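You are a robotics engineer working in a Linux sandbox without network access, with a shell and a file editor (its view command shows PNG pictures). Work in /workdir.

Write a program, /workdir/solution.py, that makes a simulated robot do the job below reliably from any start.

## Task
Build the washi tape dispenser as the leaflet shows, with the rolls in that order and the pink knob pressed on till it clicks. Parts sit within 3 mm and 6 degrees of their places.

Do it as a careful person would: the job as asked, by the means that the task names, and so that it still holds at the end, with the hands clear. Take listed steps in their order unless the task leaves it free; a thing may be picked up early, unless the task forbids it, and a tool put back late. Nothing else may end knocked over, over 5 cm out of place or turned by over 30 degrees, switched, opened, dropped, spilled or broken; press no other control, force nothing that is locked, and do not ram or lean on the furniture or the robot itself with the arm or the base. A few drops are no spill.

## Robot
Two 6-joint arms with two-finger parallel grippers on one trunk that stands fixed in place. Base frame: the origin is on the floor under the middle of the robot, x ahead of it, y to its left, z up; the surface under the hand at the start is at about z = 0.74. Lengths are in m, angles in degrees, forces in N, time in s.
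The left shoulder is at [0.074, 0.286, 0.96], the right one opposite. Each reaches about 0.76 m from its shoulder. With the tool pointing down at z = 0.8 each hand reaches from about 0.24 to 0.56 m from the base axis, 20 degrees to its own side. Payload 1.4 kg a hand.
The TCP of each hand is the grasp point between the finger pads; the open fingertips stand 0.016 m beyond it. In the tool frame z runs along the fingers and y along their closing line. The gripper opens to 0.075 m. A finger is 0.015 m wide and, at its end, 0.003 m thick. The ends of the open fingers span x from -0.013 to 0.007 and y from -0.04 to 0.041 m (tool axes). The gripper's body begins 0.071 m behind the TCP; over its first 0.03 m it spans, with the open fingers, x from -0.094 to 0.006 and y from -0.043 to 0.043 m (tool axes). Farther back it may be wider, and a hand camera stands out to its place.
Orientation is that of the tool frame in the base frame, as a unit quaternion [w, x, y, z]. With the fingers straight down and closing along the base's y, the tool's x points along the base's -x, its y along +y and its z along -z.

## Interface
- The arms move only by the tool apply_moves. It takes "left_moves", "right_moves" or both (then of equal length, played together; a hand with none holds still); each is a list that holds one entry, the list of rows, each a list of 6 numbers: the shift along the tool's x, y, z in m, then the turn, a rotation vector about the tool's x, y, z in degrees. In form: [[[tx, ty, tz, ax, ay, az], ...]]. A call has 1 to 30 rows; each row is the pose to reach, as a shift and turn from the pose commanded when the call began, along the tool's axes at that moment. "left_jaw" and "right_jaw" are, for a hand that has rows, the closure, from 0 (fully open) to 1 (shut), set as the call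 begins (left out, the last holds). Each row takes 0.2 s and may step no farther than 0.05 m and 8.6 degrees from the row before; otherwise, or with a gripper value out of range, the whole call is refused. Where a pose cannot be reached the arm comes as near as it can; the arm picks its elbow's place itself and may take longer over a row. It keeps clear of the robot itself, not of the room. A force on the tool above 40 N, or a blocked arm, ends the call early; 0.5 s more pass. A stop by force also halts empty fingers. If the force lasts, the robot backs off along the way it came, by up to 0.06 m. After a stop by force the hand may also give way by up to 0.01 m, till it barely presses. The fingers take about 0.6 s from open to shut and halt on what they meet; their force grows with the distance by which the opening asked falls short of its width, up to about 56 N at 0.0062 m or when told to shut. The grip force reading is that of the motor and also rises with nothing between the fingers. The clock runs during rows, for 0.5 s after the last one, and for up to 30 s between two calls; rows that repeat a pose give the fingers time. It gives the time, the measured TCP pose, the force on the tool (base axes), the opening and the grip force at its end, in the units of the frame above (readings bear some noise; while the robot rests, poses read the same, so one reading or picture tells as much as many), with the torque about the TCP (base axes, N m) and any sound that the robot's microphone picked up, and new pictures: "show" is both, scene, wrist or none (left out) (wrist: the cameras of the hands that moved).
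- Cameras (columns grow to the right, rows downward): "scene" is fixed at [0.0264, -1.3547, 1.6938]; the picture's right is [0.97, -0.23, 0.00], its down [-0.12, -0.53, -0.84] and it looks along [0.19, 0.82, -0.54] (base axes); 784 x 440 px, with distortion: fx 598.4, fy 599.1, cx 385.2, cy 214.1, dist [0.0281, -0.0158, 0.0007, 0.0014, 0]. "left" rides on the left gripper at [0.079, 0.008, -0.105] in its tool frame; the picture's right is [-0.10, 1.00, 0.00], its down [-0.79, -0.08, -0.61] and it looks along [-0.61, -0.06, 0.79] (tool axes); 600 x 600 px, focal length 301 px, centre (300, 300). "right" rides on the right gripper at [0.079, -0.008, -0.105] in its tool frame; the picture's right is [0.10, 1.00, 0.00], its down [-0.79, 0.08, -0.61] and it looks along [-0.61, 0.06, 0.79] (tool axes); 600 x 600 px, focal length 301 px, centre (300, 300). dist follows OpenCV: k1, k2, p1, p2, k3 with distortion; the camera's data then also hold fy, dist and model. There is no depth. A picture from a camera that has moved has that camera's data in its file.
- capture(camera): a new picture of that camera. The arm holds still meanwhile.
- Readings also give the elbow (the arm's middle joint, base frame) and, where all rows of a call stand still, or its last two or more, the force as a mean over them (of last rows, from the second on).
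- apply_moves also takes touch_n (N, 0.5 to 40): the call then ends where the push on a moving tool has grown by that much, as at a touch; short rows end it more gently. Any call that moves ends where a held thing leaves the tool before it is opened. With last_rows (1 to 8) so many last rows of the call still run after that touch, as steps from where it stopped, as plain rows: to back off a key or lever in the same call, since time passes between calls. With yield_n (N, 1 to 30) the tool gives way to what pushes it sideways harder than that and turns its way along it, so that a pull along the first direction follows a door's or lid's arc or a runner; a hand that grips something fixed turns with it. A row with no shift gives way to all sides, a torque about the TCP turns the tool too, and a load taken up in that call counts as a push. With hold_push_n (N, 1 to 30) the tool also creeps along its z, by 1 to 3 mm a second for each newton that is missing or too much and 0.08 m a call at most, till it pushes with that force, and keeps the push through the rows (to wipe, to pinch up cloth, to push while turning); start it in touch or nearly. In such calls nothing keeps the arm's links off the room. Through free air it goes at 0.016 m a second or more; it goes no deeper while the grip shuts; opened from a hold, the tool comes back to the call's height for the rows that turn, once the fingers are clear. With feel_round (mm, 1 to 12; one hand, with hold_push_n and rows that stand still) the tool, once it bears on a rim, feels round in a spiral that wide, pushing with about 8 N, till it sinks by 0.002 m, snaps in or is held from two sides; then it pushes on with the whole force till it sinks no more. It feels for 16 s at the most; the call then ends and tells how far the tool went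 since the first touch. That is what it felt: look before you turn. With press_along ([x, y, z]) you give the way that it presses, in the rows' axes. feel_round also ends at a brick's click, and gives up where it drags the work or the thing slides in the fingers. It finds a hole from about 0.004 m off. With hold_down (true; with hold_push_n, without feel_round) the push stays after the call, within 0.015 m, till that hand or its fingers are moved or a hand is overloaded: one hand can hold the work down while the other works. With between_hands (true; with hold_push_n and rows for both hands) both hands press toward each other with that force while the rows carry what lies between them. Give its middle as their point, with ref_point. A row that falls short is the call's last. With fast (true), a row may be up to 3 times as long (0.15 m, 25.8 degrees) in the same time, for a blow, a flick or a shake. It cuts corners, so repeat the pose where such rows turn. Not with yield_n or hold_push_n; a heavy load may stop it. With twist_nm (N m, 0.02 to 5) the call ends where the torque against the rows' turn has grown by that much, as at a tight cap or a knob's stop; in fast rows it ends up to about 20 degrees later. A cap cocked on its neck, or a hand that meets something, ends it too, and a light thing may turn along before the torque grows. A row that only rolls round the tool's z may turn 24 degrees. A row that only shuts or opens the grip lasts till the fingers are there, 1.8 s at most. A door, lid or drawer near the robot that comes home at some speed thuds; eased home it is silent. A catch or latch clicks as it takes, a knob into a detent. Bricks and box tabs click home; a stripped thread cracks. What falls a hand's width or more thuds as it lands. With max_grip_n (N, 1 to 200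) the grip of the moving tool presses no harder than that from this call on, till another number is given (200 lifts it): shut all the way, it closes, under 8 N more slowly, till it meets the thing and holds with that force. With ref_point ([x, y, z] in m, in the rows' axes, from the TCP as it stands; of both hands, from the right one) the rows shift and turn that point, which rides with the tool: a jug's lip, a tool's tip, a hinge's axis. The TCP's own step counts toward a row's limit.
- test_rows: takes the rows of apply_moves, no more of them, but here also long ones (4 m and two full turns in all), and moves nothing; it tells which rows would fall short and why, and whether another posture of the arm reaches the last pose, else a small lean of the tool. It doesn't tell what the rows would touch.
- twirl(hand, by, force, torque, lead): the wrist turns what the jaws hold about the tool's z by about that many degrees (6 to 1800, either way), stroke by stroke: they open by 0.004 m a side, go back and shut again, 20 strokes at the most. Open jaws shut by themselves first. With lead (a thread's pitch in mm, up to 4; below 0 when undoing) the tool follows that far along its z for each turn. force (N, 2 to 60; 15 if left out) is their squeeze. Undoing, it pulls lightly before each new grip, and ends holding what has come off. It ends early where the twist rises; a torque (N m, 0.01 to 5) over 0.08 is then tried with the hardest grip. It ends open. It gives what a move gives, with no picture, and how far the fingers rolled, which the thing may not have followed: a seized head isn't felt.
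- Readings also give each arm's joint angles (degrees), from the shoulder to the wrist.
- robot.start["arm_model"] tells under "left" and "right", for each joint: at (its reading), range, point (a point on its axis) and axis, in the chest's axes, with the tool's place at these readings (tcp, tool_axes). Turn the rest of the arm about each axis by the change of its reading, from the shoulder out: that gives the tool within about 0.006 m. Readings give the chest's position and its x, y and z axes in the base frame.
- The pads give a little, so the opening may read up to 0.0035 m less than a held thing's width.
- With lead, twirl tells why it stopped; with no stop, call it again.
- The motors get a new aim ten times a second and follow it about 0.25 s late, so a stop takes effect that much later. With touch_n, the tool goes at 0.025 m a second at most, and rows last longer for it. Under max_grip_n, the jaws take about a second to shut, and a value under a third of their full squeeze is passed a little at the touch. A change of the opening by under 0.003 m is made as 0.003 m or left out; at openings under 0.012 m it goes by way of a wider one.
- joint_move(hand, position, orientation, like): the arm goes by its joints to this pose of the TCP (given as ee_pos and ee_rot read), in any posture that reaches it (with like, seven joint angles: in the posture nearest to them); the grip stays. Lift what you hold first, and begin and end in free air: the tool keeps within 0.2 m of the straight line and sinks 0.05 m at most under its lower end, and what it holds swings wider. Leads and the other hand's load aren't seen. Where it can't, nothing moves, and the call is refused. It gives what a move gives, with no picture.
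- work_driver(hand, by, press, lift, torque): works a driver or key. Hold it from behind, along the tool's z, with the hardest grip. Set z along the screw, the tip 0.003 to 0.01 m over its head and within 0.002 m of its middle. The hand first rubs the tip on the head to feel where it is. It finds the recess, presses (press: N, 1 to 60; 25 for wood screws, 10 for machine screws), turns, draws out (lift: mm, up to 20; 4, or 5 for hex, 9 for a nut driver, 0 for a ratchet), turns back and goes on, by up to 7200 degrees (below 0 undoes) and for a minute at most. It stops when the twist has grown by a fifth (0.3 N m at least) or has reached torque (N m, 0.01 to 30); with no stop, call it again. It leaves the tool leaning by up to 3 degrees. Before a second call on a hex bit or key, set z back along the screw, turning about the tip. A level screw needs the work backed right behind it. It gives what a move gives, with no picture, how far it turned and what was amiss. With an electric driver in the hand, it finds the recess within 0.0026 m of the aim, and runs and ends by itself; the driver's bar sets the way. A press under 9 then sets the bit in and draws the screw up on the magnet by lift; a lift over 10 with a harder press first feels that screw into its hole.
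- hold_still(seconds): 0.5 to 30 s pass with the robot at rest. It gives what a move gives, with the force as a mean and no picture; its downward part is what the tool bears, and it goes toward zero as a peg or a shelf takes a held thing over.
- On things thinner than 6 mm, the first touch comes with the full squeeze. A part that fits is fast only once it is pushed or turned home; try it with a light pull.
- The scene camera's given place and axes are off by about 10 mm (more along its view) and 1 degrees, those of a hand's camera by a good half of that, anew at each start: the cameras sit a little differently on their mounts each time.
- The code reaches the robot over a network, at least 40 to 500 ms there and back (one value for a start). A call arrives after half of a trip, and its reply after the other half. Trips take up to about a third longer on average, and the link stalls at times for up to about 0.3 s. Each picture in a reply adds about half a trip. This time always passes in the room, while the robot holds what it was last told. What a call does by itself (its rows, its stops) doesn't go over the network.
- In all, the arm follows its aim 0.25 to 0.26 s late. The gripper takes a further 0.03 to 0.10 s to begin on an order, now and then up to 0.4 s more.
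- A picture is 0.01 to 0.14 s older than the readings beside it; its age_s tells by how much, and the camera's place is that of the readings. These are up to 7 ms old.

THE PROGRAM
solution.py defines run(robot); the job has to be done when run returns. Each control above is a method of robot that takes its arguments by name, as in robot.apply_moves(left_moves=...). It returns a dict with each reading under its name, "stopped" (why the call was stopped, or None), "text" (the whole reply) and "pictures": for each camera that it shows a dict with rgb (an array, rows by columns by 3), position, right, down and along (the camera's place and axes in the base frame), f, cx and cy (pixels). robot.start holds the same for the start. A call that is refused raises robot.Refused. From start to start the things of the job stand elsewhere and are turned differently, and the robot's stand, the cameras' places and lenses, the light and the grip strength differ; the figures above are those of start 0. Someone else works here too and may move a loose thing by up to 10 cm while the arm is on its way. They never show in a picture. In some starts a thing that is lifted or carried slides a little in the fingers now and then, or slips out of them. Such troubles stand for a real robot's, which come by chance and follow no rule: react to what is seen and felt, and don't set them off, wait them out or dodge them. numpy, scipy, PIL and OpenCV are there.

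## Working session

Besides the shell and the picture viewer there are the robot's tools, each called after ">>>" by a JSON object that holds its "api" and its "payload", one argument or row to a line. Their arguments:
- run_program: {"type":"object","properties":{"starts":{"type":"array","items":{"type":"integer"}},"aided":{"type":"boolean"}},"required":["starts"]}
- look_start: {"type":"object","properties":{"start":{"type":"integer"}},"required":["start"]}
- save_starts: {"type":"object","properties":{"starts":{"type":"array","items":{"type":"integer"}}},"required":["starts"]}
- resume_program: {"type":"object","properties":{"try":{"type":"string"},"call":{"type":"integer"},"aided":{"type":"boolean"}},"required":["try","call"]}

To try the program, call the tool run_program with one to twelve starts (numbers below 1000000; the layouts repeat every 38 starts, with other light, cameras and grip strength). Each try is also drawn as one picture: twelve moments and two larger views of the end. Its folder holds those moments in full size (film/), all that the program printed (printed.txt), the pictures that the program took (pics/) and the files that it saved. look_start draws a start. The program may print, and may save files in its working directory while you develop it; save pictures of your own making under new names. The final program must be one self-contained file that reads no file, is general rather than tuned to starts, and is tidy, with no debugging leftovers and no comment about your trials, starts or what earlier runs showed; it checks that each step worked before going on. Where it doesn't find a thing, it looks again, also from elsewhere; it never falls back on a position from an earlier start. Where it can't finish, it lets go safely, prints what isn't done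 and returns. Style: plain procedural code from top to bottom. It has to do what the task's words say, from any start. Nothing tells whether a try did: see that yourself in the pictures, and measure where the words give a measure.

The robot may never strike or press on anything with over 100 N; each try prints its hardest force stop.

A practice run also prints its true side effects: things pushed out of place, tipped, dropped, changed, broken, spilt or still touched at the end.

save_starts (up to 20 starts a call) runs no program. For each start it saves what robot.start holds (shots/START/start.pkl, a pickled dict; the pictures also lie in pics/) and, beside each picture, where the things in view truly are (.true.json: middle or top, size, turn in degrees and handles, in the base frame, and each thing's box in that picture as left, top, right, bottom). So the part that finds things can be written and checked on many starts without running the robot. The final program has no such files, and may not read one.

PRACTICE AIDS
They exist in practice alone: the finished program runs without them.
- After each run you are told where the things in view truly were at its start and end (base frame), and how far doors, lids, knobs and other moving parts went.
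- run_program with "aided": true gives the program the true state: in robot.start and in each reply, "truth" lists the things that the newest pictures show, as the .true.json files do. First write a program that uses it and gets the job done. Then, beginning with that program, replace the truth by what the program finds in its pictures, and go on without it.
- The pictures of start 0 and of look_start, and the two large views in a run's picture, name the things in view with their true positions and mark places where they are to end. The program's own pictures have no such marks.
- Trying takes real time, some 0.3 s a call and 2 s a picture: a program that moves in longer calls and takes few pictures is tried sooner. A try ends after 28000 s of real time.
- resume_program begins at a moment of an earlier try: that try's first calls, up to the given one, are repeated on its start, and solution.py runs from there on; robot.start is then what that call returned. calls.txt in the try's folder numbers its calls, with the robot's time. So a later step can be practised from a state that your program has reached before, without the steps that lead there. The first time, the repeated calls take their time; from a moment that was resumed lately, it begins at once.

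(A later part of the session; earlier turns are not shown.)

```bash
cd /workdir && cat src/a_math.py src/b_shapes.py src/c_parts.py
```

```text
"""Builds the washi tape dispenser: cheeks, rolls, dowel, knob and tear bar, in the leaflet's order."""
from itertools import product

import cv2
import numpy as np
from scipy.optimize import least_squares
from scipy.spatial import ConvexHull
from scipy.spatial.transform import Rotation

MM = 1e-3
DEG = np.pi / 180
HANDS = ("left", "right")
SIDE = {"left": 1, "right": -1}
OTHER = {"left": "right", "right": "left"}


# ---------------------------------------------------------------- poses (4 x 4, also in stacks)

def shift(x=0.0, y=0.0, z=0.0):
    x, y, z = np.broadcast_arrays(x, y, z)
    T = np.tile(np.eye(4), x.shape + (1, 1))
    T[..., :3, 3] = np.stack([x, y, z], -1)
    return T


def turn(axis, angle):
    i, j = (axis + 1) % 3, (axis + 2) % 3
    T = np.tile(np.eye(4), np.shape(angle) + (1, 1))
    T[..., i, i] = T[..., j, j] = np.cos(angle)
    T[..., j, i] = np.sin(angle)
    T[..., i, j] = -np.sin(angle)
    return T


def rx(degrees):
    return turn(0, np.asarray(degrees) * DEG)


def ry(degrees):
    return turn(1, np.asarray(degrees) * DEG)


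def rz(degrees):
    return turn(2, np.asarray(degrees) * DEG)


def inv(T):
    return np.linalg.inv(T)


def pose(x):
    """Pose from a shift and a rotation vector."""
    T = shift(*x[:3])
    T[:3, :3] = Rotation.from_rotvec(x[3:]).as_matrix()
    return T


def unpose(T):
    return np.concatenate([T[..., :3, 3], Rotation.from_matrix(T[..., :3, :3]).as_rotvec()], -1)


def carry(T, points):
    return points @ np.swapaxes(T[..., :3, :3], -1, -2) + T[..., None, :3, 3]


def products(A, B):
    """Every pose of A times every pose of B."""
    return (A.reshape(-1, 1, 4, 4) @ B.reshape(1, -1, 4, 4)).reshape(-1, 4, 4)


def distance(A, B):
    return np.linalg.norm((A - B)[..., :3, 3], axis=-1)


def about(centre, T):
    """The motion T made about the pose centre."""
    return centre @ T @ inv(centre)


def between(A, B, n):
    """n poses on the straight way from A to B, B being the last."""
    x = unpose(inv(A) @ B)
    return np.array([A @ pose(x * k / n) for k in range(1, n + 1)])


# ---------------------------------------------------------------- arms

UPPER_ARM, FOREARM, ELBOW_BEND = 0.264, 0.25224, 13.76 * DEG
SHOULDER_OUT, WRIST_LINK, TCP_FROM_WRIST = 0.02, 0.074, np.array([0.044, 0, 0.1663])
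LOW = np.array([-140, -88, 22, -88, -88, -118]) * DEG
HIGH = np.array([140, 118, 175, 88, 88, 118]) * DEG
DOWN = ry(180)

arms = {}


def links(q):
    """Elbow, forearm's end, wrist and tool for joint angles q, seen from the arm's foot."""
    q = np.moveaxis(q, -1, 0)
    elbow = turn(2, q[0]) @ shift(SHOULDER_OUT) @ turn(1, q[1]) @ shift(z=UPPER_ARM)
    forearm = elbow @ turn(1, q[2] - ELBOW_BEND) @ shift(z=FOREARM)
    wrist = forearm @ turn(1, q[3] + ELBOW_BEND) @ shift(z=WRIST_LINK) @ DOWN
    return elbow, forearm, wrist, wrist @ turn(0, q[4]) @ turn(2, q[5]) @ DOWN @ shift(*TCP_FROM_WRIST)


def angles(T):
    """Joint angles that put the tool at T, seen from the arm's foot."""
    w = T[..., :3, 3] - T[..., :3, :3] @ TCP_FROM_WRIST
    swing = np.arctan2(w[..., 1], w[..., 0])
    R = turn(2, -swing) @ T @ DOWN
    pitch = np.arctan2(R[..., 0, 2], R[..., 2, 2])
    out = np.hypot(w[..., 0], w[..., 1]) - SHOULDER_OUT + WRIST_LINK * np.sin(pitch)
    up = w[..., 2] + WRIST_LINK * np.cos(pitch)
    bend = np.arccos(np.clip((out**2 + up**2 - UPPER_ARM**2 - FOREARM**2) / (2 * UPPER_ARM * FOREARM), -1, 1))
    lift = np.arctan2(out, up) - np.arctan2(FOREARM * np.sin(bend), UPPER_ARM + FOREARM * np.cos(bend))
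    return np.stack([swing, lift, bend + ELBOW_BEND, pitch + np.pi - lift - bend - ELBOW_BEND,
                     np.arcsin(np.clip(-R[..., 1, 2], -1, 1)), np.arctan2(R[..., 1, 0], R[..., 1, 1])], -1)


# ---------------------------------------------------------------- shapes (given in mm, kept in m)

def hull(corners):
    """Convex shape: its faces as A p <= b, and its edges."""
    corners = np.array(corners, float) * MM
    found = ConvexHull(corners)
    planes, lines = found.equations, []
    for i, (triangle, neighbours) in enumerate(zip(found.simplices, found.neighbors)):
        for k, j in enumerate(neighbours):
            if j > i and planes[i, :3] @ planes[j, :3] < 0.999:
                lines.append(corners[np.delete(triangle, k)])
    planes = np.unique(planes.round(7), axis=0)
    middle = corners.mean(0)
    return dict(A=planes[:, :3], b=-planes[:, 3], lines=np.array(lines), rims=(), origin=np.zeros(3), corners=corners,
                middle=middle, radius=np.linalg.norm(corners - middle, axis=1).max())


def box(xs, ys, zs):
    return hull([(x, y, z) for x in xs for y in ys for z in zs])


def drum(radius, y0, y1, taper=0.0):
    """Cylinder about the y axis; its radius at y0 is less by the taper."""
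    rims = np.array([(radius - taper, y0), (radius, y1)])
    shape = hull([(r * np.cos(t), y, r * np.sin(t)) for t in np.arange(24) * 15 * DEG for r, y in rims])
    return dict(shape, lines=np.zeros((0, 2, 3)), rims=rims * MM, corners=shape["corners"][np.arange(48) % 4 < 2])


def solid(shape, colour, *holes):
    return dict(shape, colour=np.log(np.array(colour, float)), holes=holes, shaded=max(colour) > 55)


def moved(shape, by):
    return dict(shape, b=shape["b"] + shape["A"] @ by, holes=[moved(hole, by) for hole in shape.get("holes", ())],
                **{key: shape[key] + by for key in ("lines", "origin", "corners", "middle")})


def outline(solids, gap, eye=None):
    """Points along all edges and their directions; seen from an eye, the flanks of cylinders too."""
    lines, points, tangents = [], [], []
    for body in solids:
        for shape in (body, *body["holes"]):
            lines += list(shape["lines"])
            for r, y in shape["rims"]:
                t = np.linspace(0, 2 * np.pi, int(2 * np.pi * r / gap) + 4, endpoint=False)
                points.append(shape["origin"] + np.c_[r * np.cos(t), 0 * t + y, r * np.sin(t)])
                tangents.append(np.c_[-np.sin(t), 0 * t, np.cos(t)])
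        if eye is not None and len(body["rims"]):
            x, _, z = eye - body["origin"]
            for t in np.arctan2(z, x) + np.array([1, -1]) * np.arccos(min(1, body["rims"][1, 0] / np.hypot(x, z))):
                lines.append(body["origin"] + [[r * np.cos(t), y, r * np.sin(t)] for r, y in body["rims"]])
    for a, b in lines:
        length = np.linalg.norm(b - a)
        n = max(1, int(length / gap))
        points.append(a + np.outer(np.arange(n) + 0.5, b - a) / n)
        tangents.append(np.tile((b - a) / length, (n, 1)))
    return np.vstack(points), np.vstack(tangents)


def skin(solids, gap):
    """Points that stand for some solids in collision checks."""
    return np.vstack([outline(solids, gap)[0]] + [body["corners"] for body in solids])


def outside(shape, points):
    return (points @ shape["A"].T - shape["b"]).max(-1)


def passage(shape, eye, rays, grow=0.0):
    """Where rays enter and leave a convex shape, and by which faces."""
    slope = rays @ shape["A"].T
    slope[abs(slope) < 1e-9] = 1e-9
    t = (shape["b"] + grow - shape["A"] @ eye) / slope
    enter, leave = np.where(slope < 0, t, -np.inf), np.where(slope > 0, t, np.inf)
    return enter.max(1), leave.min(1), enter.argmax(1), leave.argmin(1)


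def cast(scene, eye, rays):
    """Depth, log colour and index of what rays meet in a scene, which is a list of (solids, pose)."""
    depth, owner = np.full(len(rays), np.inf), np.full(len(rays), -1)
    colour = np.tile(np.log(WOOD), (len(rays), 1))
    for index, (solids, T) in enumerate(scene):
        R = T[:3, :3]
        start, ways = R.T @ (eye - T[:3, 3]), rays @ R
        for body in solids:
            to = body["middle"] - start
            i = np.flatnonzero(to @ to - (ways @ to) ** 2 < body["radius"] ** 2)
            if not len(i):
                continue
            t, leave, face, _ = passage(body, start, ways[i])
            normal = body["A"][face]
            for hole in body["holes"]:
                t0, t1, _, face = passage(hole, start, ways[i], 1e-6)
                through = (t0 <= t) & (t < t1)
                t, normal = np.where(through, t1, t), np.where(through[:, None], -hole["A"][face], normal)
            hit = (t > 0) & (t < leave) & (t < depth[i])
            light = np.interp(normal[hit] @ R[2], [-1, 0, 1], [0.35, 0.48, 1]) if body["shaded"] else 1
            depth[i[hit]], owner[i[hit]] = t[hit], index
            colour[i[hit]] = body["colour"] + np.log(light)[..., None]
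    return depth, colour, owner


# ---------------------------------------------------------------- the hand and the room

WALNUT, WOOD, SLATE = (115, 80, 62), (178, 142, 98), (73, 82, 96)
WHITE, PAPER, BLACK = (195, 184, 174), (230, 220, 205), (30, 30, 30)
FULL_OPENING = 0.075

FINGER_CUTS = [[(-6.8, 0.1, 16), (4.7, 0.1, 16), (5.3, 2.7, 16), (-6.8, 2.7, 16)],
               [(-29.9, 0.7, -11), (5.0, 0.1, -11), (5.3, 7.5, -11), (-29.9, 5, -11)],
               [(-46.6, 2.1, -29), (5.2, 0.1, -45), (5.5, 21.5, -45), (-46.6, 12, -29)],
               [(-95, 2, -52), (-95, 2, -64), (5.2, 0.1, -64), (5.5, 26, -64), (-95, 22, -64)]]
FINGERS = {s: [solid(hull(np.array(a + b) * [1, s, 1]), BLACK) for a, b in zip(FINGER_CUTS, FINGER_CUTS[1:])]
           for s in (1, -1)}
PALM = [solid(box((-95, 9), (-46, 46), (-101, -63)), BLACK), solid(box((-74, -14), (-30, 30), (-196, -101)), BLACK),
        solid(box((0, 70), (-14, 14), (-112, -92)), BLACK), solid(box((68, 94), (-20, 20), (-126, -100)), BLACK)]
WRIST = [solid(box((-90, 40), (-32, 32), (-32, 105)), BLACK)]
ARM_LINK = [solid(box((-70, 30), (-32, 32), (-270, 30)), WHITE)]
FINGER_SKIN = {s: np.vstack([skin(FINGERS[s][:2], 7 * MM), skin(FINGERS[s][2:], 20 * MM)]) for s in (1, -1)}
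PALM_SKIN, WRIST_SKIN, LINK_SKIN = skin(PALM, 20 * MM), skin(WRIST, 35 * MM), skin(ARM_LINK, 50 * MM)

PLATFORM = [solid(box((-100, 158), (-430, 430), (-200, -85)), BLACK)]
TABLE = [solid(box((-450, 600), (-800, 800), (-100, -10)), WOOD)]
BOARD = [solid(box((-211, 119), (-400, 400), (-10, -4)), SLATE)]
LEAFLET = [solid(hull([(x, y, z) for y in (-210, 210) for x, z in ((0, 0), (134, 265), (135, 265), (1, 0))]), PAPER)]
LEAFLET_ROOM = [solid(hull([(x, y, z) for y in (-230, 230) for x, z in ((-8, 0), (130, 275), (200, 275), (200, 0))]), PAPER)]
BOARD_TOP, BOARD_THICKNESS = 0.746, 6 * MM


def hand_scene(tool, width):
    return [(FINGERS[s], tool @ shift(y=s * width / 2)) for s in (1, -1)] + [(PALM, tool)]


def hand_skin(width):
    return np.vstack([FINGER_SKIN[s] + [0, s * width / 2, 0] for s in (1, -1)] + [PALM_SKIN])


# ---------------------------------------------------------------- the parts
# Each has its own frame, with the axes that it has in the finished dispenser: x ahead, y left, z up.

ROLL_COLOURS = dict(red=(150, 41, 38), orange=(190, 95, 39), yellow=(186, 152, 44),
                    green=(60, 109, 53), blue=(60, 97, 152), purple=(92, 54, 117))
PINK = (180, 71, 113)
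AXLE_X, AXLE_Z, POCKET_PITCH, CHEEK_Y, SLOT_X, FLOOR_Z = 14.1 * MM, 38.4 * MM, 21 * MM, 73 * MM, -33.05 * MM, 3.8 * MM
SPINS = ry(np.arange(0, 360, 15))
UP = (0, 0, 0.035)


def grasp(frame, width, depth, cost, final=True):
    """Tool pose with the fingertips reaching depth past the frame's origin. Only a final grasp suits the part's goal."""
    return dict(tool=frame @ shift(0.5 * MM, 0, (depth - 16) * MM), width=width * MM, cost=cost, final=final)


def grasps_across(diameter, tip_y, tilts, final=()):
    """Grasps of a drum across its diameter from its -y end; the lowest fingertip corner stays short of tip_y."""
    found = []
    for tilt in tilts:
        corner = 3 * np.cos(tilt * DEG) + 6 * abs(np.sin(tilt * DEG))
        frame = shift(y=(tip_y - corner) * MM) @ rx(-90) @ ry(-tilt)
        found.append(grasp(frame, diameter, 3, abs(tilt - 10) / 60, tilt in final))
    return found


def spare(holds, T, cost, **changes):
    """The same grasps elsewhere on the part, for bringing it into a better position."""
    return [dict(hold, tool=T @ hold["tool"], cost=cost, final=False, **changes) for hold in holds]


def kind(solids, colour, rests, leans=(), **more):
    """All that is known of a kind of part.

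    rests: the poses and yaws in which it may lie about. leans: its turns when it has fallen against something.
    stands: how it may be set down for a new grasp. approach: where it comes to its goal from.
    tenon: the axis along its foot, half the foot's length, the foot's z, its depth and its tilt at entry.
    """
    points = skin(solids, 8 * MM)
    inner = np.random.default_rng(0).uniform(points.min(0), points.max(0), (3000, 3))
    within = [np.all([outside(body, inner) < -1.2 * MM] + [outside(hole, inner) > 2 * MM for hole in body["holes"]], 0)
              for body in solids]
    yaws = np.arange(0, 360, 30 if np.ptp(points) < 0.08 else 6)
    leans = [(shift(z=-carry(T, points)[:, 2].min()) @ T, yaws) for T in leans]
    return dict(solids=solids, colour=colour, rests=rests, leans=leans, skin=points, inner=inner[np.any(within, 0)][:240],
                hollow=colour in ROLL_COLOURS.values(), approach=UP, hands=HANDS) | more


BASE = kind(
    [solid(box((-50, 50), (-92, 92), (0, 15.8)), WALNUT, box((-40.4, -25.7), (-65.4, 65.4), (3.8, 15.8)),
           *[box((-1.3, 29.5), (y - 5.35, y + 5.35), (3.8, 15.8)) for y in (-73, 73)])]
    + [solid(box(xs, (-64.8, 64.8), (15.8, 25)), WALNUT) for xs in ((-11.7, -5.7), (33.9, 39.9))]
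    + [solid(box((-5.7, 33.9), (y - 2, y + 2), (15.8, 27.3)), WALNUT) for y in range(-63, 64, 21)],
    WALNUT, [])

CHEEK = kind(
    [solid(box((-26, 26), (-5, 5), (-22.5, 19.5)), WOOD, drum(10.5, -5, 5)),
     solid(box((-15, 15), (-5, 5), (-33.5, -22.5)), WOOD)],
    WOOD, [(shift(z=34 * MM), range(0, 180, 10)), (shift(z=5 * MM) @ rx(90), range(0, 360, 15))],
    leans=[*rx([30, 65, 115, 150, 180]), *ry([-25, 25]) @ rx(90), ry(90)],
    symmetries=rz([0, 180]), squeeze=45, tenon=(0, 15 * MM, -33.5 * MM, 11 * MM, 9),
    grasps=[grasp(shift(x=-12 * MM * np.sin(t * DEG), z=10 * MM) @ ry(-t) @ DOWN, 10, 8, abs(t - 20) / 60) for t in (-15, 0, 12, 22, 32, 40, 46, 52)]
    + [grasp(shift(y=-2 * s * MM, z=-4 * MM) @ rx(-90 * s) @ rz(90) @ ry(-t), 52, 3 - abs(t) / 12, 1, False)
       for s in (1, -1) for t in (-35, 0, 30, 45, 54)]
    + [grasp(ry(t) @ shift(z=18 * MM) @ DOWN, 10, 5, 2, False) for t in (-135, -90, -45, 45, 90, 135, 180)],
    stands=[(shift(z=5 * MM) @ rx(90), range(0, 360, 45)), (shift(z=33.5 * MM), range(0, 180, 30))])

ROLLS = {name: kind(
    [solid(drum(22.5, -7.5, 7.5), colour, drum(16.1, -7.5, 7.5)), solid(drum(16.1, -7.5, 7.5), WHITE, drum(14.4, -7.5, 7.5))],
    colour, [(shift(z=7.5 * MM) @ rx(-90), [0]), (shift(z=22.5 * MM), range(0, 180, 15))], leans=rx([-70, -45, -20]),
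    symmetries=products(SPINS, rz([0, 180])), squeeze=20, tenon=(0, 0, -22.5 * MM, 11.5 * MM, 0),
    grasps=grasps_across(45, 4.5, (-35, -15, 0, 15, 30, 40, 45, 50, 54)) + [grasp(shift(z=22.5 * MM) @ DOWN, 15, 9, 0)]
    + spare(grasps_across(45, 3, (-30, 0, 25, 40)), shift(z=18.5 * MM), 3, width=11 * MM)
    + spare(grasps_across(45, 6, (75, 90, 110)), shift(), 1),
    stands=[(shift(z=7.5 * MM) @ rx(-90), [0]), (shift(z=22.5 * MM), range(0, 180, 30))])
    for name, colour in ROLL_COLOURS.items()}

DOWEL = kind(
    [solid(drum(*size), WOOD) for size in ((14.3, 75, 92.5), (9.8, -77, 75), (9.8, -81.3, -77, 2), (4.2, -90.5, -81.3), (4.2, -92.5, -90.5, 0.9))],
    WOOD, [(shift(z=21 * MM), range(0, 360, 4)), (shift(z=12 * MM) @ rx(1.5), range(0, 360, 4))], leans=rx([-22, -10, 10, 22]),
    symmetries=SPINS, squeeze=56, approach=(0, 0.18, 0), hands=["left"],
    grasps=[grasp(shift(y=y * MM) @ rx(-t) @ rz(-90) @ DOWN, 28.6, 5, abs(t - 33) / 10) for t, y in ((25, 91), (33, 89), (42, 88))]
    + [grasp(shift(y=y * MM) @ rx(-t) @ rz(-90) @ DOWN, 19.6, 5, 2, False) for y in (-45, 0, 45) for t in (-25, 0, 35)],
    stands=[(shift(z=12 * MM) @ rx(1.5), range(0, 360, 45))])

KNOB_GRASPS = grasps_across(28.5, 5, (-35, -15, 0, 15, 30, 40, 45, 50, 54), (40, 45, 50, 54))
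KNOB = kind(
    [solid(drum(14.25, -8.75, 8.75), PINK)],
    PINK, [(shift(z=8.75 * MM) @ rx(-90), [0]), (shift(z=14.25 * MM), range(0, 180, 15))], leans=rx([-65, -30]),
    symmetries=SPINS, squeeze=56, approach=(0, -0.03, 0), hands=["right"],
    grasps=KNOB_GRASPS + spare(KNOB_GRASPS[::2], rz(180), 0.5) + spare(grasps_across(28.5, 6, (90,)), shift(), 0.5),
    stands=[(shift(z=8.75 * MM) @ rx(-90), [0]), (shift(z=14.25 * MM), range(0, 360, 30))])

BAR_BODY = solid(box((-7, 7), (-65, 65), (-14, 14)), WHITE)
BAR_RIDGE = hull([(x, y, z) for y in (-65, 65) for x, z in ((-2.9, 14), (2.9, 14), (0, 19.5))])
LYING_BAR = [BAR_BODY, solid(BAR_RIDGE, 0.75 * np.array(WHITE))]
BAR = kind(
    [BAR_BODY, dict(solid(BAR_RIDGE, WHITE), shaded=False)],
    WHITE, [(shift(z=14 * MM), range(0, 180, 5)), (shift(z=7 * MM) @ ry(90), range(0, 360, 5))],
    leans=[ry(50), ry(130), rx(13), *rx([-13, 13]) @ ry(90)],
    symmetries=rz([0, 180]), squeeze=45, tenon=(1, 65 * MM, -14 * MM, 12 * MM, 4),
    grasps=[grasp(shift(y=y * MM, z=9 * MM) @ rx(-t) @ rz(-90) @ DOWN, 14, 5, abs(y) / 50 + abs(t) / 60)
            for y in (-55, -30, 0, 30, 55) for t in (-30, -15, 0, 15, 30, 45, 50, 55)]
    + [grasp(shift(-1 * MM, y * MM, 2.7 * MM) @ ry(90) @ rz(90 * s) @ ry(-t), 33.5, 5, 1, False)
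       for y in (0, -40, 40) for s in (1, -1) for t in (-30, -15, 0, 20, 40)],
    stands=[(shift(z=14 * MM), range(0, 180, 30)), (shift(z=7 * MM) @ ry(90), range(0, 360, 60)), (shift(z=65 * MM) @ rx(90), range(0, 360, 45))])

GOALS = {"left cheek": shift(AXLE_X, CHEEK_Y, AXLE_Z), "right cheek": shift(AXLE_X, -CHEEK_Y, AXLE_Z),
         **{name: shift(AXLE_X, (2.5 - k) * POCKET_PITCH, AXLE_Z) for k, name in enumerate(ROLLS)},
         "dowel": shift(AXLE_X, 3 * MM, AXLE_Z), "knob": shift(AXLE_X, -87.1 * MM, AXLE_Z), "bar": shift(SLOT_X, 0, 17.8 * MM)}

AXLE_WAY = [solid(box((-12, 40), (-150, 310), (20, 80)), BLACK)]
HAND_WAY = AXLE_WAY + [solid(box((-160, 120), (-150, 150), (0, 80)), BLACK)]
CHEEK_HOLDER = [solid(box((-30, 30), (-15, 15), (-34.5, -22.5)), (60, 68, 80))]
BUMP = [solid(box((-25, 25), (-25, 25), (0, 8)), SLATE)]
DOWEL_RESTS = [solid(box((-16, 16), (y - 6, y + 6), (-21, -6)), (50, 56, 66)) for y in (-50, 50)]
```

```bash
cd /workdir && cat src/d_world.py src/g_plan.py src/z_debug.py
```

```text
# ---------------------------------------------------------------- what is known of the room

things = {}    # name: its kind, what it is on (a hand, the base or None for the table) and its pose there
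fixtures = []  # (solids, pose) of all that stays where it is
sounds = []    # what the microphone has picked up


def tool_at(hand, q):
    """Where the tool truly is at the joint angles q."""
    arm = arms[hand]
    return arm["true_foot"] @ links(q + arm["offsets"])[3]


def angles_for(hand, T):
    arm = arms[hand]
    return angles(inv(arm["true_foot"]) @ T) - arm["offsets"]


def tool(hand):
    return tool_at(hand, arms[hand]["q"])


def leeway(hand, q):
    """Degrees to the nearest joint limit; below zero where the pose is out of reach."""
    stretched = q[..., 2] + arms[hand]["offsets"][2] - LOW[2]
    return np.minimum(np.minimum(q - LOW, HIGH - q).min(-1), stretched) / DEG


def frame_of(holder):
    return np.eye(4) if holder is None else things["base"]["pose"] if holder == "base" else tool(holder)


def where(name):
    thing = things[name]
    return frame_of(thing["on"]) @ thing["pose"]


def record(name, T, on=None):
    things[name].update(on=on, pose=inv(frame_of(on)) @ T)


def held_by(hand):
    return next((name for name, thing in things.items() if thing["on"] == hand), None)


def lose(name):
    things[name].update(last=where(name), on=None, pose=None)


def arm_scene(hand, q, width):
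    arm = arms[hand]
    elbow, forearm, wrist, T = [arm["true_foot"] @ link for link in links(q + arm["offsets"])]
    return hand_scene(T, width) + [(WRIST, wrist), (ARM_LINK, forearm), (ARM_LINK, elbow)]


def room(*without):
    """The scene without the arms and without the named things."""
    return fixtures + [(thing["kind"]["solids"], where(name)) for name, thing in things.items()
                       if name not in without and thing["pose"] is not None]


def obstacles(hand, *without):
    """All that this arm has to keep clear of."""
    other = arms[OTHER[hand]]
    return room(*without, held_by(hand)) + arm_scene(OTHER[hand], other["q"], other["width"])


def clearance(points, scene, enough=0.04):
    """How near each set of points (..., n, 3) comes to the scene."""
    flat = points.reshape(-1, 3)
    gap = np.full(len(flat), enough)
    low, high = flat.min(0), flat.max(0)
    for solids, T in scene:
        for body in solids:
            corners = carry(T, body["corners"])
            a, b = corners.min(0) - enough, corners.max(0) + enough
            if (a < high).all() and (b > low).all():
                i = np.flatnonzero(((flat > a) & (flat < b)).all(1))
                gap[i] = np.minimum(gap[i], outside(body, (flat[i] - T[:3, 3]) @ T[:3, :3]))
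    return gap.reshape(points.shape[:-1])


def hand_clearance(tools, width, scene):
    """The hand's least gap to the scene, less an allowance that grows with the distance from the fingertips."""
    points = hand_skin(width)
    allowance = 0.06 * np.hypot(points[:, 0], points[:, 2] - 0.016)
    return (clearance(carry(tools, points), scene) - allowance).min(-1)


def arm_clearance(hand, q, width, scene, load=None):
    """The same for the whole arm at the joint angles q, with the points of what it holds."""
    arm = arms[hand]
    _, forearm, wrist, tools = [arm["true_foot"] @ link for link in links(q + arm["offsets"])]
    points = np.concatenate([carry(wrist, WRIST_SKIN), carry(forearm, LINK_SKIN)], -2)
    gap = np.minimum(hand_clearance(tools, width, scene), clearance(points, scene).min(-1) - 0.01)
    return gap if load is None else np.minimum(gap, clearance(carry(tools, load), scene).min(-1))


def load_of(hand):
    held = things.get(held_by(hand))
    return held and carry(held["pose"], held["kind"]["skin"])


# ---------------------------------------------------------------- moving

FRICTION = np.array([0.29, 0.40, 0.25, 0.28, 0.22, 0.22]) * DEG  # by so much a joint trails its aim
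STIFFNESS = np.array([75, 75, 75, 14, 12, 10])  # N m per radian
BACKLASH = np.array([0.12, 0, 0, 0, 0, 0]) * DEG


class Failed(Exception):
    """A step did not work."""


def read_pose(reply, hand):
    w, x, y, z = reply[hand + "_ee_rot"]
    T = shift(*reply[hand + "_ee_pos"])
    T[:3, :3] = Rotation.from_quat([x, y, z, w]).as_matrix()
    return T


def read_camera(picture):
    T = shift(*picture["position"])
    T[:3, :3] = Rotation.from_matrix(np.c_[picture["right"], picture["down"], picture["along"]]).as_matrix()
    return T


def note(reply):
    """Takes in the readings of a reply. A picture's data give the tool's turn with more digits."""
    sounds.append(str(reply.get("heard", "")))
    for hand, arm in arms.items():
        T = read_pose(reply, hand)
        if hand in reply["pictures"]:
            T[:3, :3] = read_camera(reply["pictures"][hand])[:3, :3] @ arm["given_mount"][:3, :3].T
        arm["motors"] = angles(inv(arm["foot"]) @ T)
        arm["q"] = np.clip(arm["q"], arm["motors"] - BACKLASH, arm["motors"] + BACKLASH)
        arm["width"] = reply[hand + "_gripper_width"]
        arm["squeeze"] = reply[hand + "_grasp_force"]
        arm["force"] = np.array(reply[hand + "_contact_force"])


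def take_aim(robot, hand):
    """Commands the arm to be where it is, so that the commanded pose is known."""
    arm = arms[hand]
    T = arm["foot"] @ links(arm["motors"])[3]
    x, y, z, w = Rotation.from_matrix(T[:3, :3]).as_quat().tolist()
    arm["aim"] = arm["motors"]
    try:
        note(robot.joint_move(hand=hand, position=T[:3, 3].tolist(), orientation=[w, x, y, z]))
    except robot.Refused:
        pass


def rows_to(hand, aims):
    """The rows that take the arm's aim to these joint angles."""
    return [(unpose(inv(links(arms[hand]["aim"])[3]) @ links(aims)[3]) / ([1] * 3 + [DEG] * 3)).tolist()]


def send(robot, hand, aims, pace=1.0, rest=1, **options):
    """Sends the arm's aim through these joint angles. Returns the last reply."""
    arm = arms[hand]
    pace = min(pace, 0.4) if held_by(hand) else pace
    stride, swing = 0.046 * pace, 8 * DEG * min(1, 2 * pace)
    way = [arm["aim"]]
    for aim in aims:
        for n in range(1, 200):
            steps = np.linspace(way[-1], aim, n + 1)
            poses = links(steps)[3]
            moves = unpose(inv(poses[:-1]) @ poses[1:]) / ([stride] * 3 + [swing] * 3)
            if max(np.linalg.norm(moves.reshape(-1, 3), axis=1).max(), abs(aim - way[-1]).max() / n / swing) <= 1:
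                break
        way += list(steps[1:])
    way = np.array(way[1:] + way[-1:] * rest)
    for first in range(0, len(way), 30):
        part = way[first:first + 30]
        reply = robot.apply_moves(**{hand + "_moves": rows_to(hand, part)}, **options)
        arm["aim"] = part[-1]
        note(reply)
        log_reply(hand, reply)
        if reply["stopped"]:
            arm["aim"] = arm["motors"]
        if "out of reach" in reply["text"]:
            take_aim(robot, hand)
            raise Failed("out of reach")
        name = held_by(hand)
        if name and (arm["width"] < things[name]["width"] - 5 * MM or "left the tool" in str(reply["stopped"])):
            lose(name)
            raise Failed(f"the {name} slipped out of the fingers")
        if reply["stopped"]:
            break
    return reply


def follow(robot, hand, path, **options):
    """Moves the joints along a path, aiming ahead by what their friction holds back."""
    arm = arms[hand]
    q, lead, aims = arm["q"], np.clip(arm["aim"] - arm["q"], -2 * FRICTION, 2 * FRICTION), []
    for target in path:
        way = np.sign(target - q) * (abs(target - q) > 0.03 * DEG)
        sticking = np.maximum(way * lead - FRICTION, 0) * np.exp(-abs(target - q) / (0.7 * DEG))
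        lead = np.where(way == 0, lead, way * (FRICTION + sticking))
        aims.append(target + lead)
        q = target
    return send(robot, hand, aims, **options)


def slide(robot, hand, T, **options):
    """Moves the tool in a straight line."""
    start = tool(hand)
    x = unpose(inv(start) @ T)
    path = angles_for(hand, between(start, T, int(np.linalg.norm(x[:3]) / 0.02 + np.linalg.norm(x[3:]) / 0.1) + 1))
    if leeway(hand, path).min() < min(-3, leeway(hand, arms[hand]["q"]) - 1):
        raise Failed("out of reach")
    return follow(robot, hand, path, **options)


def settle(robot, hand, T, within=0.7 * MM, tries=4):
    """Nudges the tool till the readings show it at T."""
    for _ in range(tries):
        if np.linalg.norm((tool(hand) - T)[:3, 3]) < within:
            return
        slide(robot, hand, T)


def set_jaw(robot, hand, width, force=None):
    """Opens the fingers to a width; with a force, shuts them on what is between them."""
    options = {hand + "_jaw": float(np.clip(1 - width / FULL_OPENING, 0, 1)), "max_grip_n": force or 200}
    return send(robot, hand, [arms[hand]["aim"]], rest=5 if force else 1, **options)


def route(hand, goal):
    """Joint angles to pass through on a clear way to the joint angles goal."""
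    arm = arms[hand]
    start, scene, load = arm["q"], obstacles(hand), load_of(hand)
    ends = np.array([start, goal])
    end_gaps = arm_clearance(hand, ends, arm["width"], scene, load)
    tools = tool_at(hand, ends)
    raised = [angles_for(hand, shift(z=up) @ tools) for up in (0.03, 0.07, 0.12)]
    backed = [angles_for(hand, tools @ shift(z=-back)) for back in (0.04, 0.09)]
    ways = [[]] + [[(q[0] + q[1]) / 2] for q in raised] + [list(q) for q in raised + backed]
    ways += [[a[0], b[1]] for a in raised + backed for b in raised + backed if a is not b]
    for tuck in (0.2, 0.5, 1):
        ways += [[q[0], *q + tuck * (arm["park"] - q) * [0, 1, 1, 1, 0, 0], q[1]] for q in [ends] + raised + backed]
    best_gap, best = -1, None
    for way in ways:
        stops = np.array([start, *way, goal])
        if way and leeway(hand, stops[1:-1]).min() < 0:
            continue
        q = np.vstack([np.linspace(a, b, int(abs(b - a).max() / (2.5 * DEG)) + 3) for a, b in zip(stops, stops[1:])])
        away = np.linalg.norm(tool_at(hand, q)[:, None, :3, 3] - tools[:, :3, 3], axis=2)
        wanted = np.minimum(0.018, (end_gaps - MM + 0.15 * away).min(1))
        gap = (arm_clearance(hand, q, arm["width"], scene, load) - wanted).min()
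        if gap > best_gap:
            best_gap, best = gap, stops[1:]
        if gap >= 0:
            break
    if best_gap < -0.008:
        raise Failed("no clear way")
    return best


def travel(robot, hand, T):
    """Takes the tool to T, clear of all that is known."""
    goal = angles_for(hand, T)
    if leeway(hand, goal) < -1:
        raise Failed("out of reach")
    reply = follow(robot, hand, np.repeat(route(hand, goal), 2, axis=0), rest=0)
    if not reply["stopped"] and abs(arms[hand]["motors"] - goal).max() > DEG:
        reply = send(robot, hand, [arms[hand]["aim"]])
    if reply["stopped"]:
        raise Failed("stopped on the way: " + reply["stopped"])
    if np.linalg.norm((tool(hand) - T)[:3, 3]) > 0.01:
        take_aim(robot, hand)
        raise Failed("the arm fell short")


def come_down(robot, hand, T):
    """Takes the tool to T, the last part of the way straight down."""
    above = shift(z=[0.03, 0.02, 0.01, 0]) @ T
    travel(robot, hand, above[np.argmax(leeway(hand, angles_for(hand, above)) > 0)])
    slide(robot, hand, T)


def park(robot, hand):
    if abs(arms[hand]["q"] - arms[hand]["park"]).max() > 3 * DEG:
        travel(robot, hand, tool_at(hand, arms[hand]["park"]))


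# ---------------------------------------------------------------- choosing grasps

PLAY, RELAY_COST = 14 * MM, 2.5


def reach_cost(hand, tools, approach):
    """Grows as the arm nears its limits at these tool poses or at the start of their approach; inf beyond them."""
    ends = np.array([tools, shift(*approach) @ tools])
    q = angles_for(hand, ends)
    spare = leeway(hand, q).min(0)
    cost = 4 * np.exp(-np.maximum(spare, 0) / 7) + 0.15 * ((q[0] / [2, 9, 9, 2, 1, 2]) ** 2).sum(-1)
    return np.where((spare > 0) & (tools[..., 2, 2] < -0.2), cost, np.inf)


def hold_costs(hand, what, poses, scene, approach, play, least_gap=0.0):
    """For each pose of a part and each of its grasps: the cost of holding it so, and the tool's pose.

    The fingers need play beyond the part's width.
    """
    costs, chosen = [], []
    for hold in what["grasps"]:
        tools = poses[:, None] @ what["symmetries"] @ hold["tool"]
        cost = reach_cost(hand, tools, approach)
        order = np.argsort(cost, 1)[:, :8 if len(poses) == 1 else 3]
        tools, cost = np.take_along_axis(tools, order[..., None, None], 1), np.take_along_axis(cost, order, 1)
        able = np.isfinite(cost)
        if able.any():
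            gap = arm_clearance(hand, angles_for(hand, tools[able]), min(hold["width"] + play, FULL_OPENING), scene)
            cost[able] += np.where(gap > least_gap, 3 * np.exp(-np.maximum(gap, least_gap) / (3 * MM)), np.inf)
        best = np.arange(len(poses)), cost.argmin(1)
        costs.append(cost[best])
        chosen.append(tools[best])
    return np.stack(costs, 1), np.stack(chosen, 1)


def best_hold(hand, name, T, hold, approach=UP, play=PLAY):
    """The easiest tool pose for this grasp of the part at T, among those that its symmetry allows."""
    what = dict(things[name]["kind"], grasps=[hold])
    cost, tools = hold_costs(hand, what, T[None], hindrances(name, T), approach, play, -3 * MM)
    if not np.isfinite(cost[0, 0]):
        raise Failed("no room for the hand")
    return tools[0, 0]


def hindrances(name, T):
    """The scene for a hand that holds a part at T; the rolls in the pockets give way to the fingers."""
    among_rolls = name in ROLLS and np.linalg.norm((inv(where("base")) @ T - GOALS[name])[:3, 3]) < 0.01
    return room(name, *[key for key in ROLLS if among_rolls and things[key]["on"] == "base"])


def resting_places(name, way):
    """Poses at which a part may be set down: on the board, with the most room around, and clear of a way at the base."""
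    what, scene = things[name]["kind"], room(name)[4:] + [(way, where("base")), (way, shift(z=-0.02) @ where("base"))]
    grid = np.array([(x, y, BOARD_TOP + 0.012) for x in np.arange(0.28, 0.56, 0.015) for y in np.arange(-0.33, 0.34, 0.015)])
    grid = grid[on_board(grid, -0.001) & on_board(grid + [0.04, 0.04, 0]) & on_board(grid - [0.035, 0.04, 0])]
    spots = []
    for spot in grid[np.argsort(0.12 * abs(grid[:, 1]) - clearance(grid, scene, 0.09))]:
        if len(spots) < 8 and all(np.linalg.norm(spot - other) > 0.05 for other in spots):
            spots.append(spot)
    rests = np.array([rz(yaw) @ rest for rest, yaws in what["stands"] for yaw in yaws])
    places = products(shift(*np.array(spots)[:, :2].T, BOARD_TOP), rests)
    points = carry(places, what["skin"])
    free = (clearance(points, scene, 0.02).min(1) > 0.012) & on_board(points.reshape(-1, 3)).reshape(len(places), -1).all(1)
    if not free.any():
        raise Failed(f"there is no room to set the {name} down")
    return places[free]


def parking_place(hand, name, hold):
    """Where to leave a part that is held so: lying low and, if that can be, out of the hands' way."""
    for way in (HAND_WAY, AXLE_WAY):
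        places = resting_places(name, way)
        costs = hold_costs(hand, dict(things[name]["kind"], grasps=[hold]), places, room(name), UP, PLAY)[0][:, 0] + 60 * places[:, 2, 3]
        if np.isfinite(costs.min()):
            return places[costs.argmin()]
    raise Failed(f"there is no room to set the {name} down")


def askew_grasp(name):
    """The hand and grasp for a part that no plain grasp reaches: the fingers may lean, stand skew or stay higher."""
    what, T, scene = things[name]["kind"], where(name), room(name)
    best_cost, best = np.inf, None
    for hold in what["grasps"]:
        plain = T @ what["symmetries"] @ hold["tool"]
        plain = plain[(plain[:, 2, 2] < -0.3) & (abs(plain[:, 2, 1]) < 0.7)]
        tips = shift(*(plain @ shift(z=0.012))[:, :3, 3].T) @ turn(2, np.arctan2(-plain[:, 0, 1], plain[:, 1, 1]))
        leans = (0, 8, 18, 28, 38) if hold["width"] < 0.02 else (0, 8)
        skews = (0, 15, 25, 35, 45) if name == "bar" and abs(hold["tool"][1, 3]) < 0.02 else (0,)
        for lean, skew in product(leans, skews) if len(plain) else ():
            opening = hold["width"] / np.cos(skew * DEG) + 0.012 * np.tan(max(lean, skew) * DEG) + 9 * MM
            twists = products(rz(np.unique([skew, -skew])), rx(np.unique([lean, -lean])))
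            for up, hand in product((0, 3 * MM, 6 * MM), HANDS):
                tools = np.concatenate([about(tips, shift(z=up) @ twist) @ plain for twist in twists])
                cost = reach_cost(hand, tools, UP) + (lean + skew) / 10 + up / (3 * MM) + 1.5 * things[name]["tried"].count((hand, lean + skew))
                able = np.flatnonzero(cost < best_cost)
                if len(able):
                    gap = arm_clearance(hand, angles_for(hand, tools[able]), opening, scene)
                    cost = cost[able] + np.where(gap > -9 * MM, 2 * np.exp(-np.maximum(gap, -9 * MM) / (3 * MM)), np.inf)
                    if cost.min() < best_cost:
                        k = able[cost.argmin()]
                        best_cost, best = cost.min(), (hand, dict(
                            hold, tool=inv(T) @ tools[k], aligned=inv(T) @ shift(z=up) @ plain[k % len(plain)], opening=opening,
                            retreat=-0.035 * tools[k, :3, 2], key=lean + skew))
                        LAST = (lean, skew, up / MM, gap[cost.argmin()] / MM, hold["width"] / MM, dp(tools[k]))
    if best is None:
        raise Failed(f"the {name} is out of reach")
    log("askew", name, best[0], best_cost, *LAST)
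    return best


def plan(name):
    """The hand and grasp to pick a part with, and where to set it down for a new grasp (None: at its goal)."""
    what, goal, scene = things[name]["kind"], where("base") @ GOALS[name], room(name)
    prices = np.array([hold["cost"] for hold in what["grasps"]])
    picks, tools, onward, stops = {}, {}, {}, {hand: [None] * len(prices) for hand in HANDS}
    for hand in HANDS:
        (picks[hand],), (tools[hand],) = hold_costs(hand, what, where(name)[None], scene, UP, PLAY)
        picks[hand] += [0.7 * things[name]["tried"].count((hand, g)) for g in range(len(prices))]
        onward[hand] = hold_costs(hand, what, goal[None], hindrances(name, goal), what["approach"], 3 * MM)[0][0] + prices
        onward[hand][[hand not in what["hands"] or not hold["final"] for hold in what["grasps"]]] = np.inf
    if all(np.isinf(onward[hand]).all() for hand in HANDS):
        raise Failed(f"the place of the {name} is out of reach")
    if min((picks[hand] + onward[hand]).min() for hand in HANDS) > RELAY_COST:
        places = resting_places(name, AXLE_WAY)
        there = {hand: hold_costs(hand, what, places, scene, UP, PLAY)[0] for hand in HANDS}
        for _ in range(2):
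            remaining = RELAY_COST + np.min([(there[hand] + onward[hand]).min(1) for hand in HANDS], 0)
            for hand in HANDS:
                relayed = there[hand] + remaining[:, None] + prices
                for g in np.flatnonzero(relayed.min(0) < onward[hand]):
                    onward[hand][g], stops[hand][g] = relayed[:, g].min(), places[relayed[:, g].argmin()]
    hand = min(HANDS, key=lambda hand: (picks[hand] + onward[hand]).min())
    g = (picks[hand] + onward[hand]).argmin()
    log("plan", name, hand, g, picks[hand][g], onward[hand][g], None if stops[hand][g] is None else unpose(stops[hand][g]) / ([MM] * 3 + [DEG] * 3))
    if not np.isfinite(picks[hand][g] + onward[hand][g]):
        return *askew_grasp(name), None
    hold = what["grasps"][g]
    return hand, dict(hold, tool=inv(where(name)) @ tools[hand][g], opening=hold["width"] + PLAY, retreat=UP, key=g), stops[hand][g]


def shut_in(name):
    """Whether a loose part near the base will be hard to get at once the parts before it are in place."""
    if distance(where(name), where("base")) > 0.22 or where(name)[0, 3] < where("base")[0, 3]:
        return False
    earlier = list(GOALS)[:list(GOALS).index(name)]
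    scenes = room(name), room(name, *earlier) + [(things[key]["kind"]["solids"], where("base") @ GOALS[key]) for key in earlier]
    what = things[name]["kind"]
    now, later = [min((hold_costs(hand, what, where(name)[None], scene, UP, PLAY)[0][0] + [hold["cost"] for hold in what["grasps"]]).min()
                      for hand in HANDS) for scene in scenes]
    return later > now + 2 or later == np.inf


def in_the_way(name):
    """The loose parts to move first: those that would be shut in, and those where the dowel or the knob has to pass."""
    loose = [key for key in GOALS if key != name and things[key]["on"] is None and things[key]["pose"] is not None]
    return [key for key in loose if things[key]["tried"] == [] and shut_in(key)
            or name == "dowel" and clearance(carry(where(key), things[key]["kind"]["skin"]), [(AXLE_WAY, where("base"))]).min() < 0]


# DEBUG
import pickle, time, os
np.set_printoptions(precision=2, suppress=True, linewidth=200)
DBG = dict(n=0, f=None, t0=time.time(), clock=0, calls=0, truth={})
def log(*a):
    if DBG['f'] is None: DBG['f'] = open('log.txt', 'w', buffering=1)
    print(f"[{DBG['calls']} {DBG['clock']:.0f}s {time.time()-DBG['t0']:.0f}r]", *[round(float(x), 2) if isinstance(x, (float, np.floating)) else x for x in a], file=DBG['f'])
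def log_reply(hand, reply):
    DBG['clock'] = reply['clock']
    extra = [l for l in reply['text'].split('\n') if not l.startswith(('left_', 'right_', 'chest', 'clock', 'left joints allow', 'right joints allow', 'stops so far'))]
    if extra: log('TEXT', hand, extra)
    a = arms[hand]
    with open('moves.txt', 'a') as f: print(DBG['calls'], hand, *np.r_[a['motors'] / DEG, (a['aim'] - a['motors']) / DEG, a['force'], reply[hand + '_torque'], tool(hand)[:3, 3] / MM, a['width'] / MM, reply[hand + '_grasp_force']].round(2), file=f)
def log_view(view):
    view['n'] = DBG['n']; DBG['n'] += 1
    log('VIEW', view['n'], view['hand'])
    cv2.imwrite(f"v{view['n']:03d}.jpg", view['image'][::-1, ::-1, ::-1].clip(0, 255).astype(np.uint8), [1, 95])
    state = dict(view={k: v for k, v in view.items() if k != 'image'}, things={n: {k: v for k, v in t.items() if k != 'kind'} for n, t in things.items()},
                 arms={h: {k: v for k, v in a.items() if k != 'views'} for h, a in arms.items()}, fixtures=[([k for k, v in globals().items() if v is s][0], T) for s, T in fixtures], calls=DBG['calls'])
    pickle.dump(state, open(f"v{view['n']:03d}.pkl", 'wb'))
    return view
def log_fit(view, T, points, good):
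    if 'n' not in view: return
    with open(f"v{view['n']:03d}.fit", 'ab') as f: pickle.dump((pixels(view, carry(inv(view['camera']) @ T, points)), good), f)
def dp(T): return unpose(T) / ([MM] * 3 + [DEG] * 3)
def dump_state():
    pickle.dump(dict(things={n: {k: v for k, v in t.items() if k != 'kind'} for n, t in things.items()}, arms={h: {k: v for k, v in a.items() if k != 'views'} for h, a in arms.items()},
                fixtures=[([k for k, v in globals().items() if v is s][0], T) for s, T in fixtures]), open(f"state{DBG['calls']:03d}.pkl", 'wb'))
    log('STATE', DBG['calls'])
class Counting:
    def __init__(s, r): s.r = r; s.start = r.start; s.Refused = r.Refused
    def __getattr__(s, k):
        f = getattr(s.r, k)
        def g(*a, **b):
            DBG['calls'] += 1
            return f(*a, **b)
        return g
```

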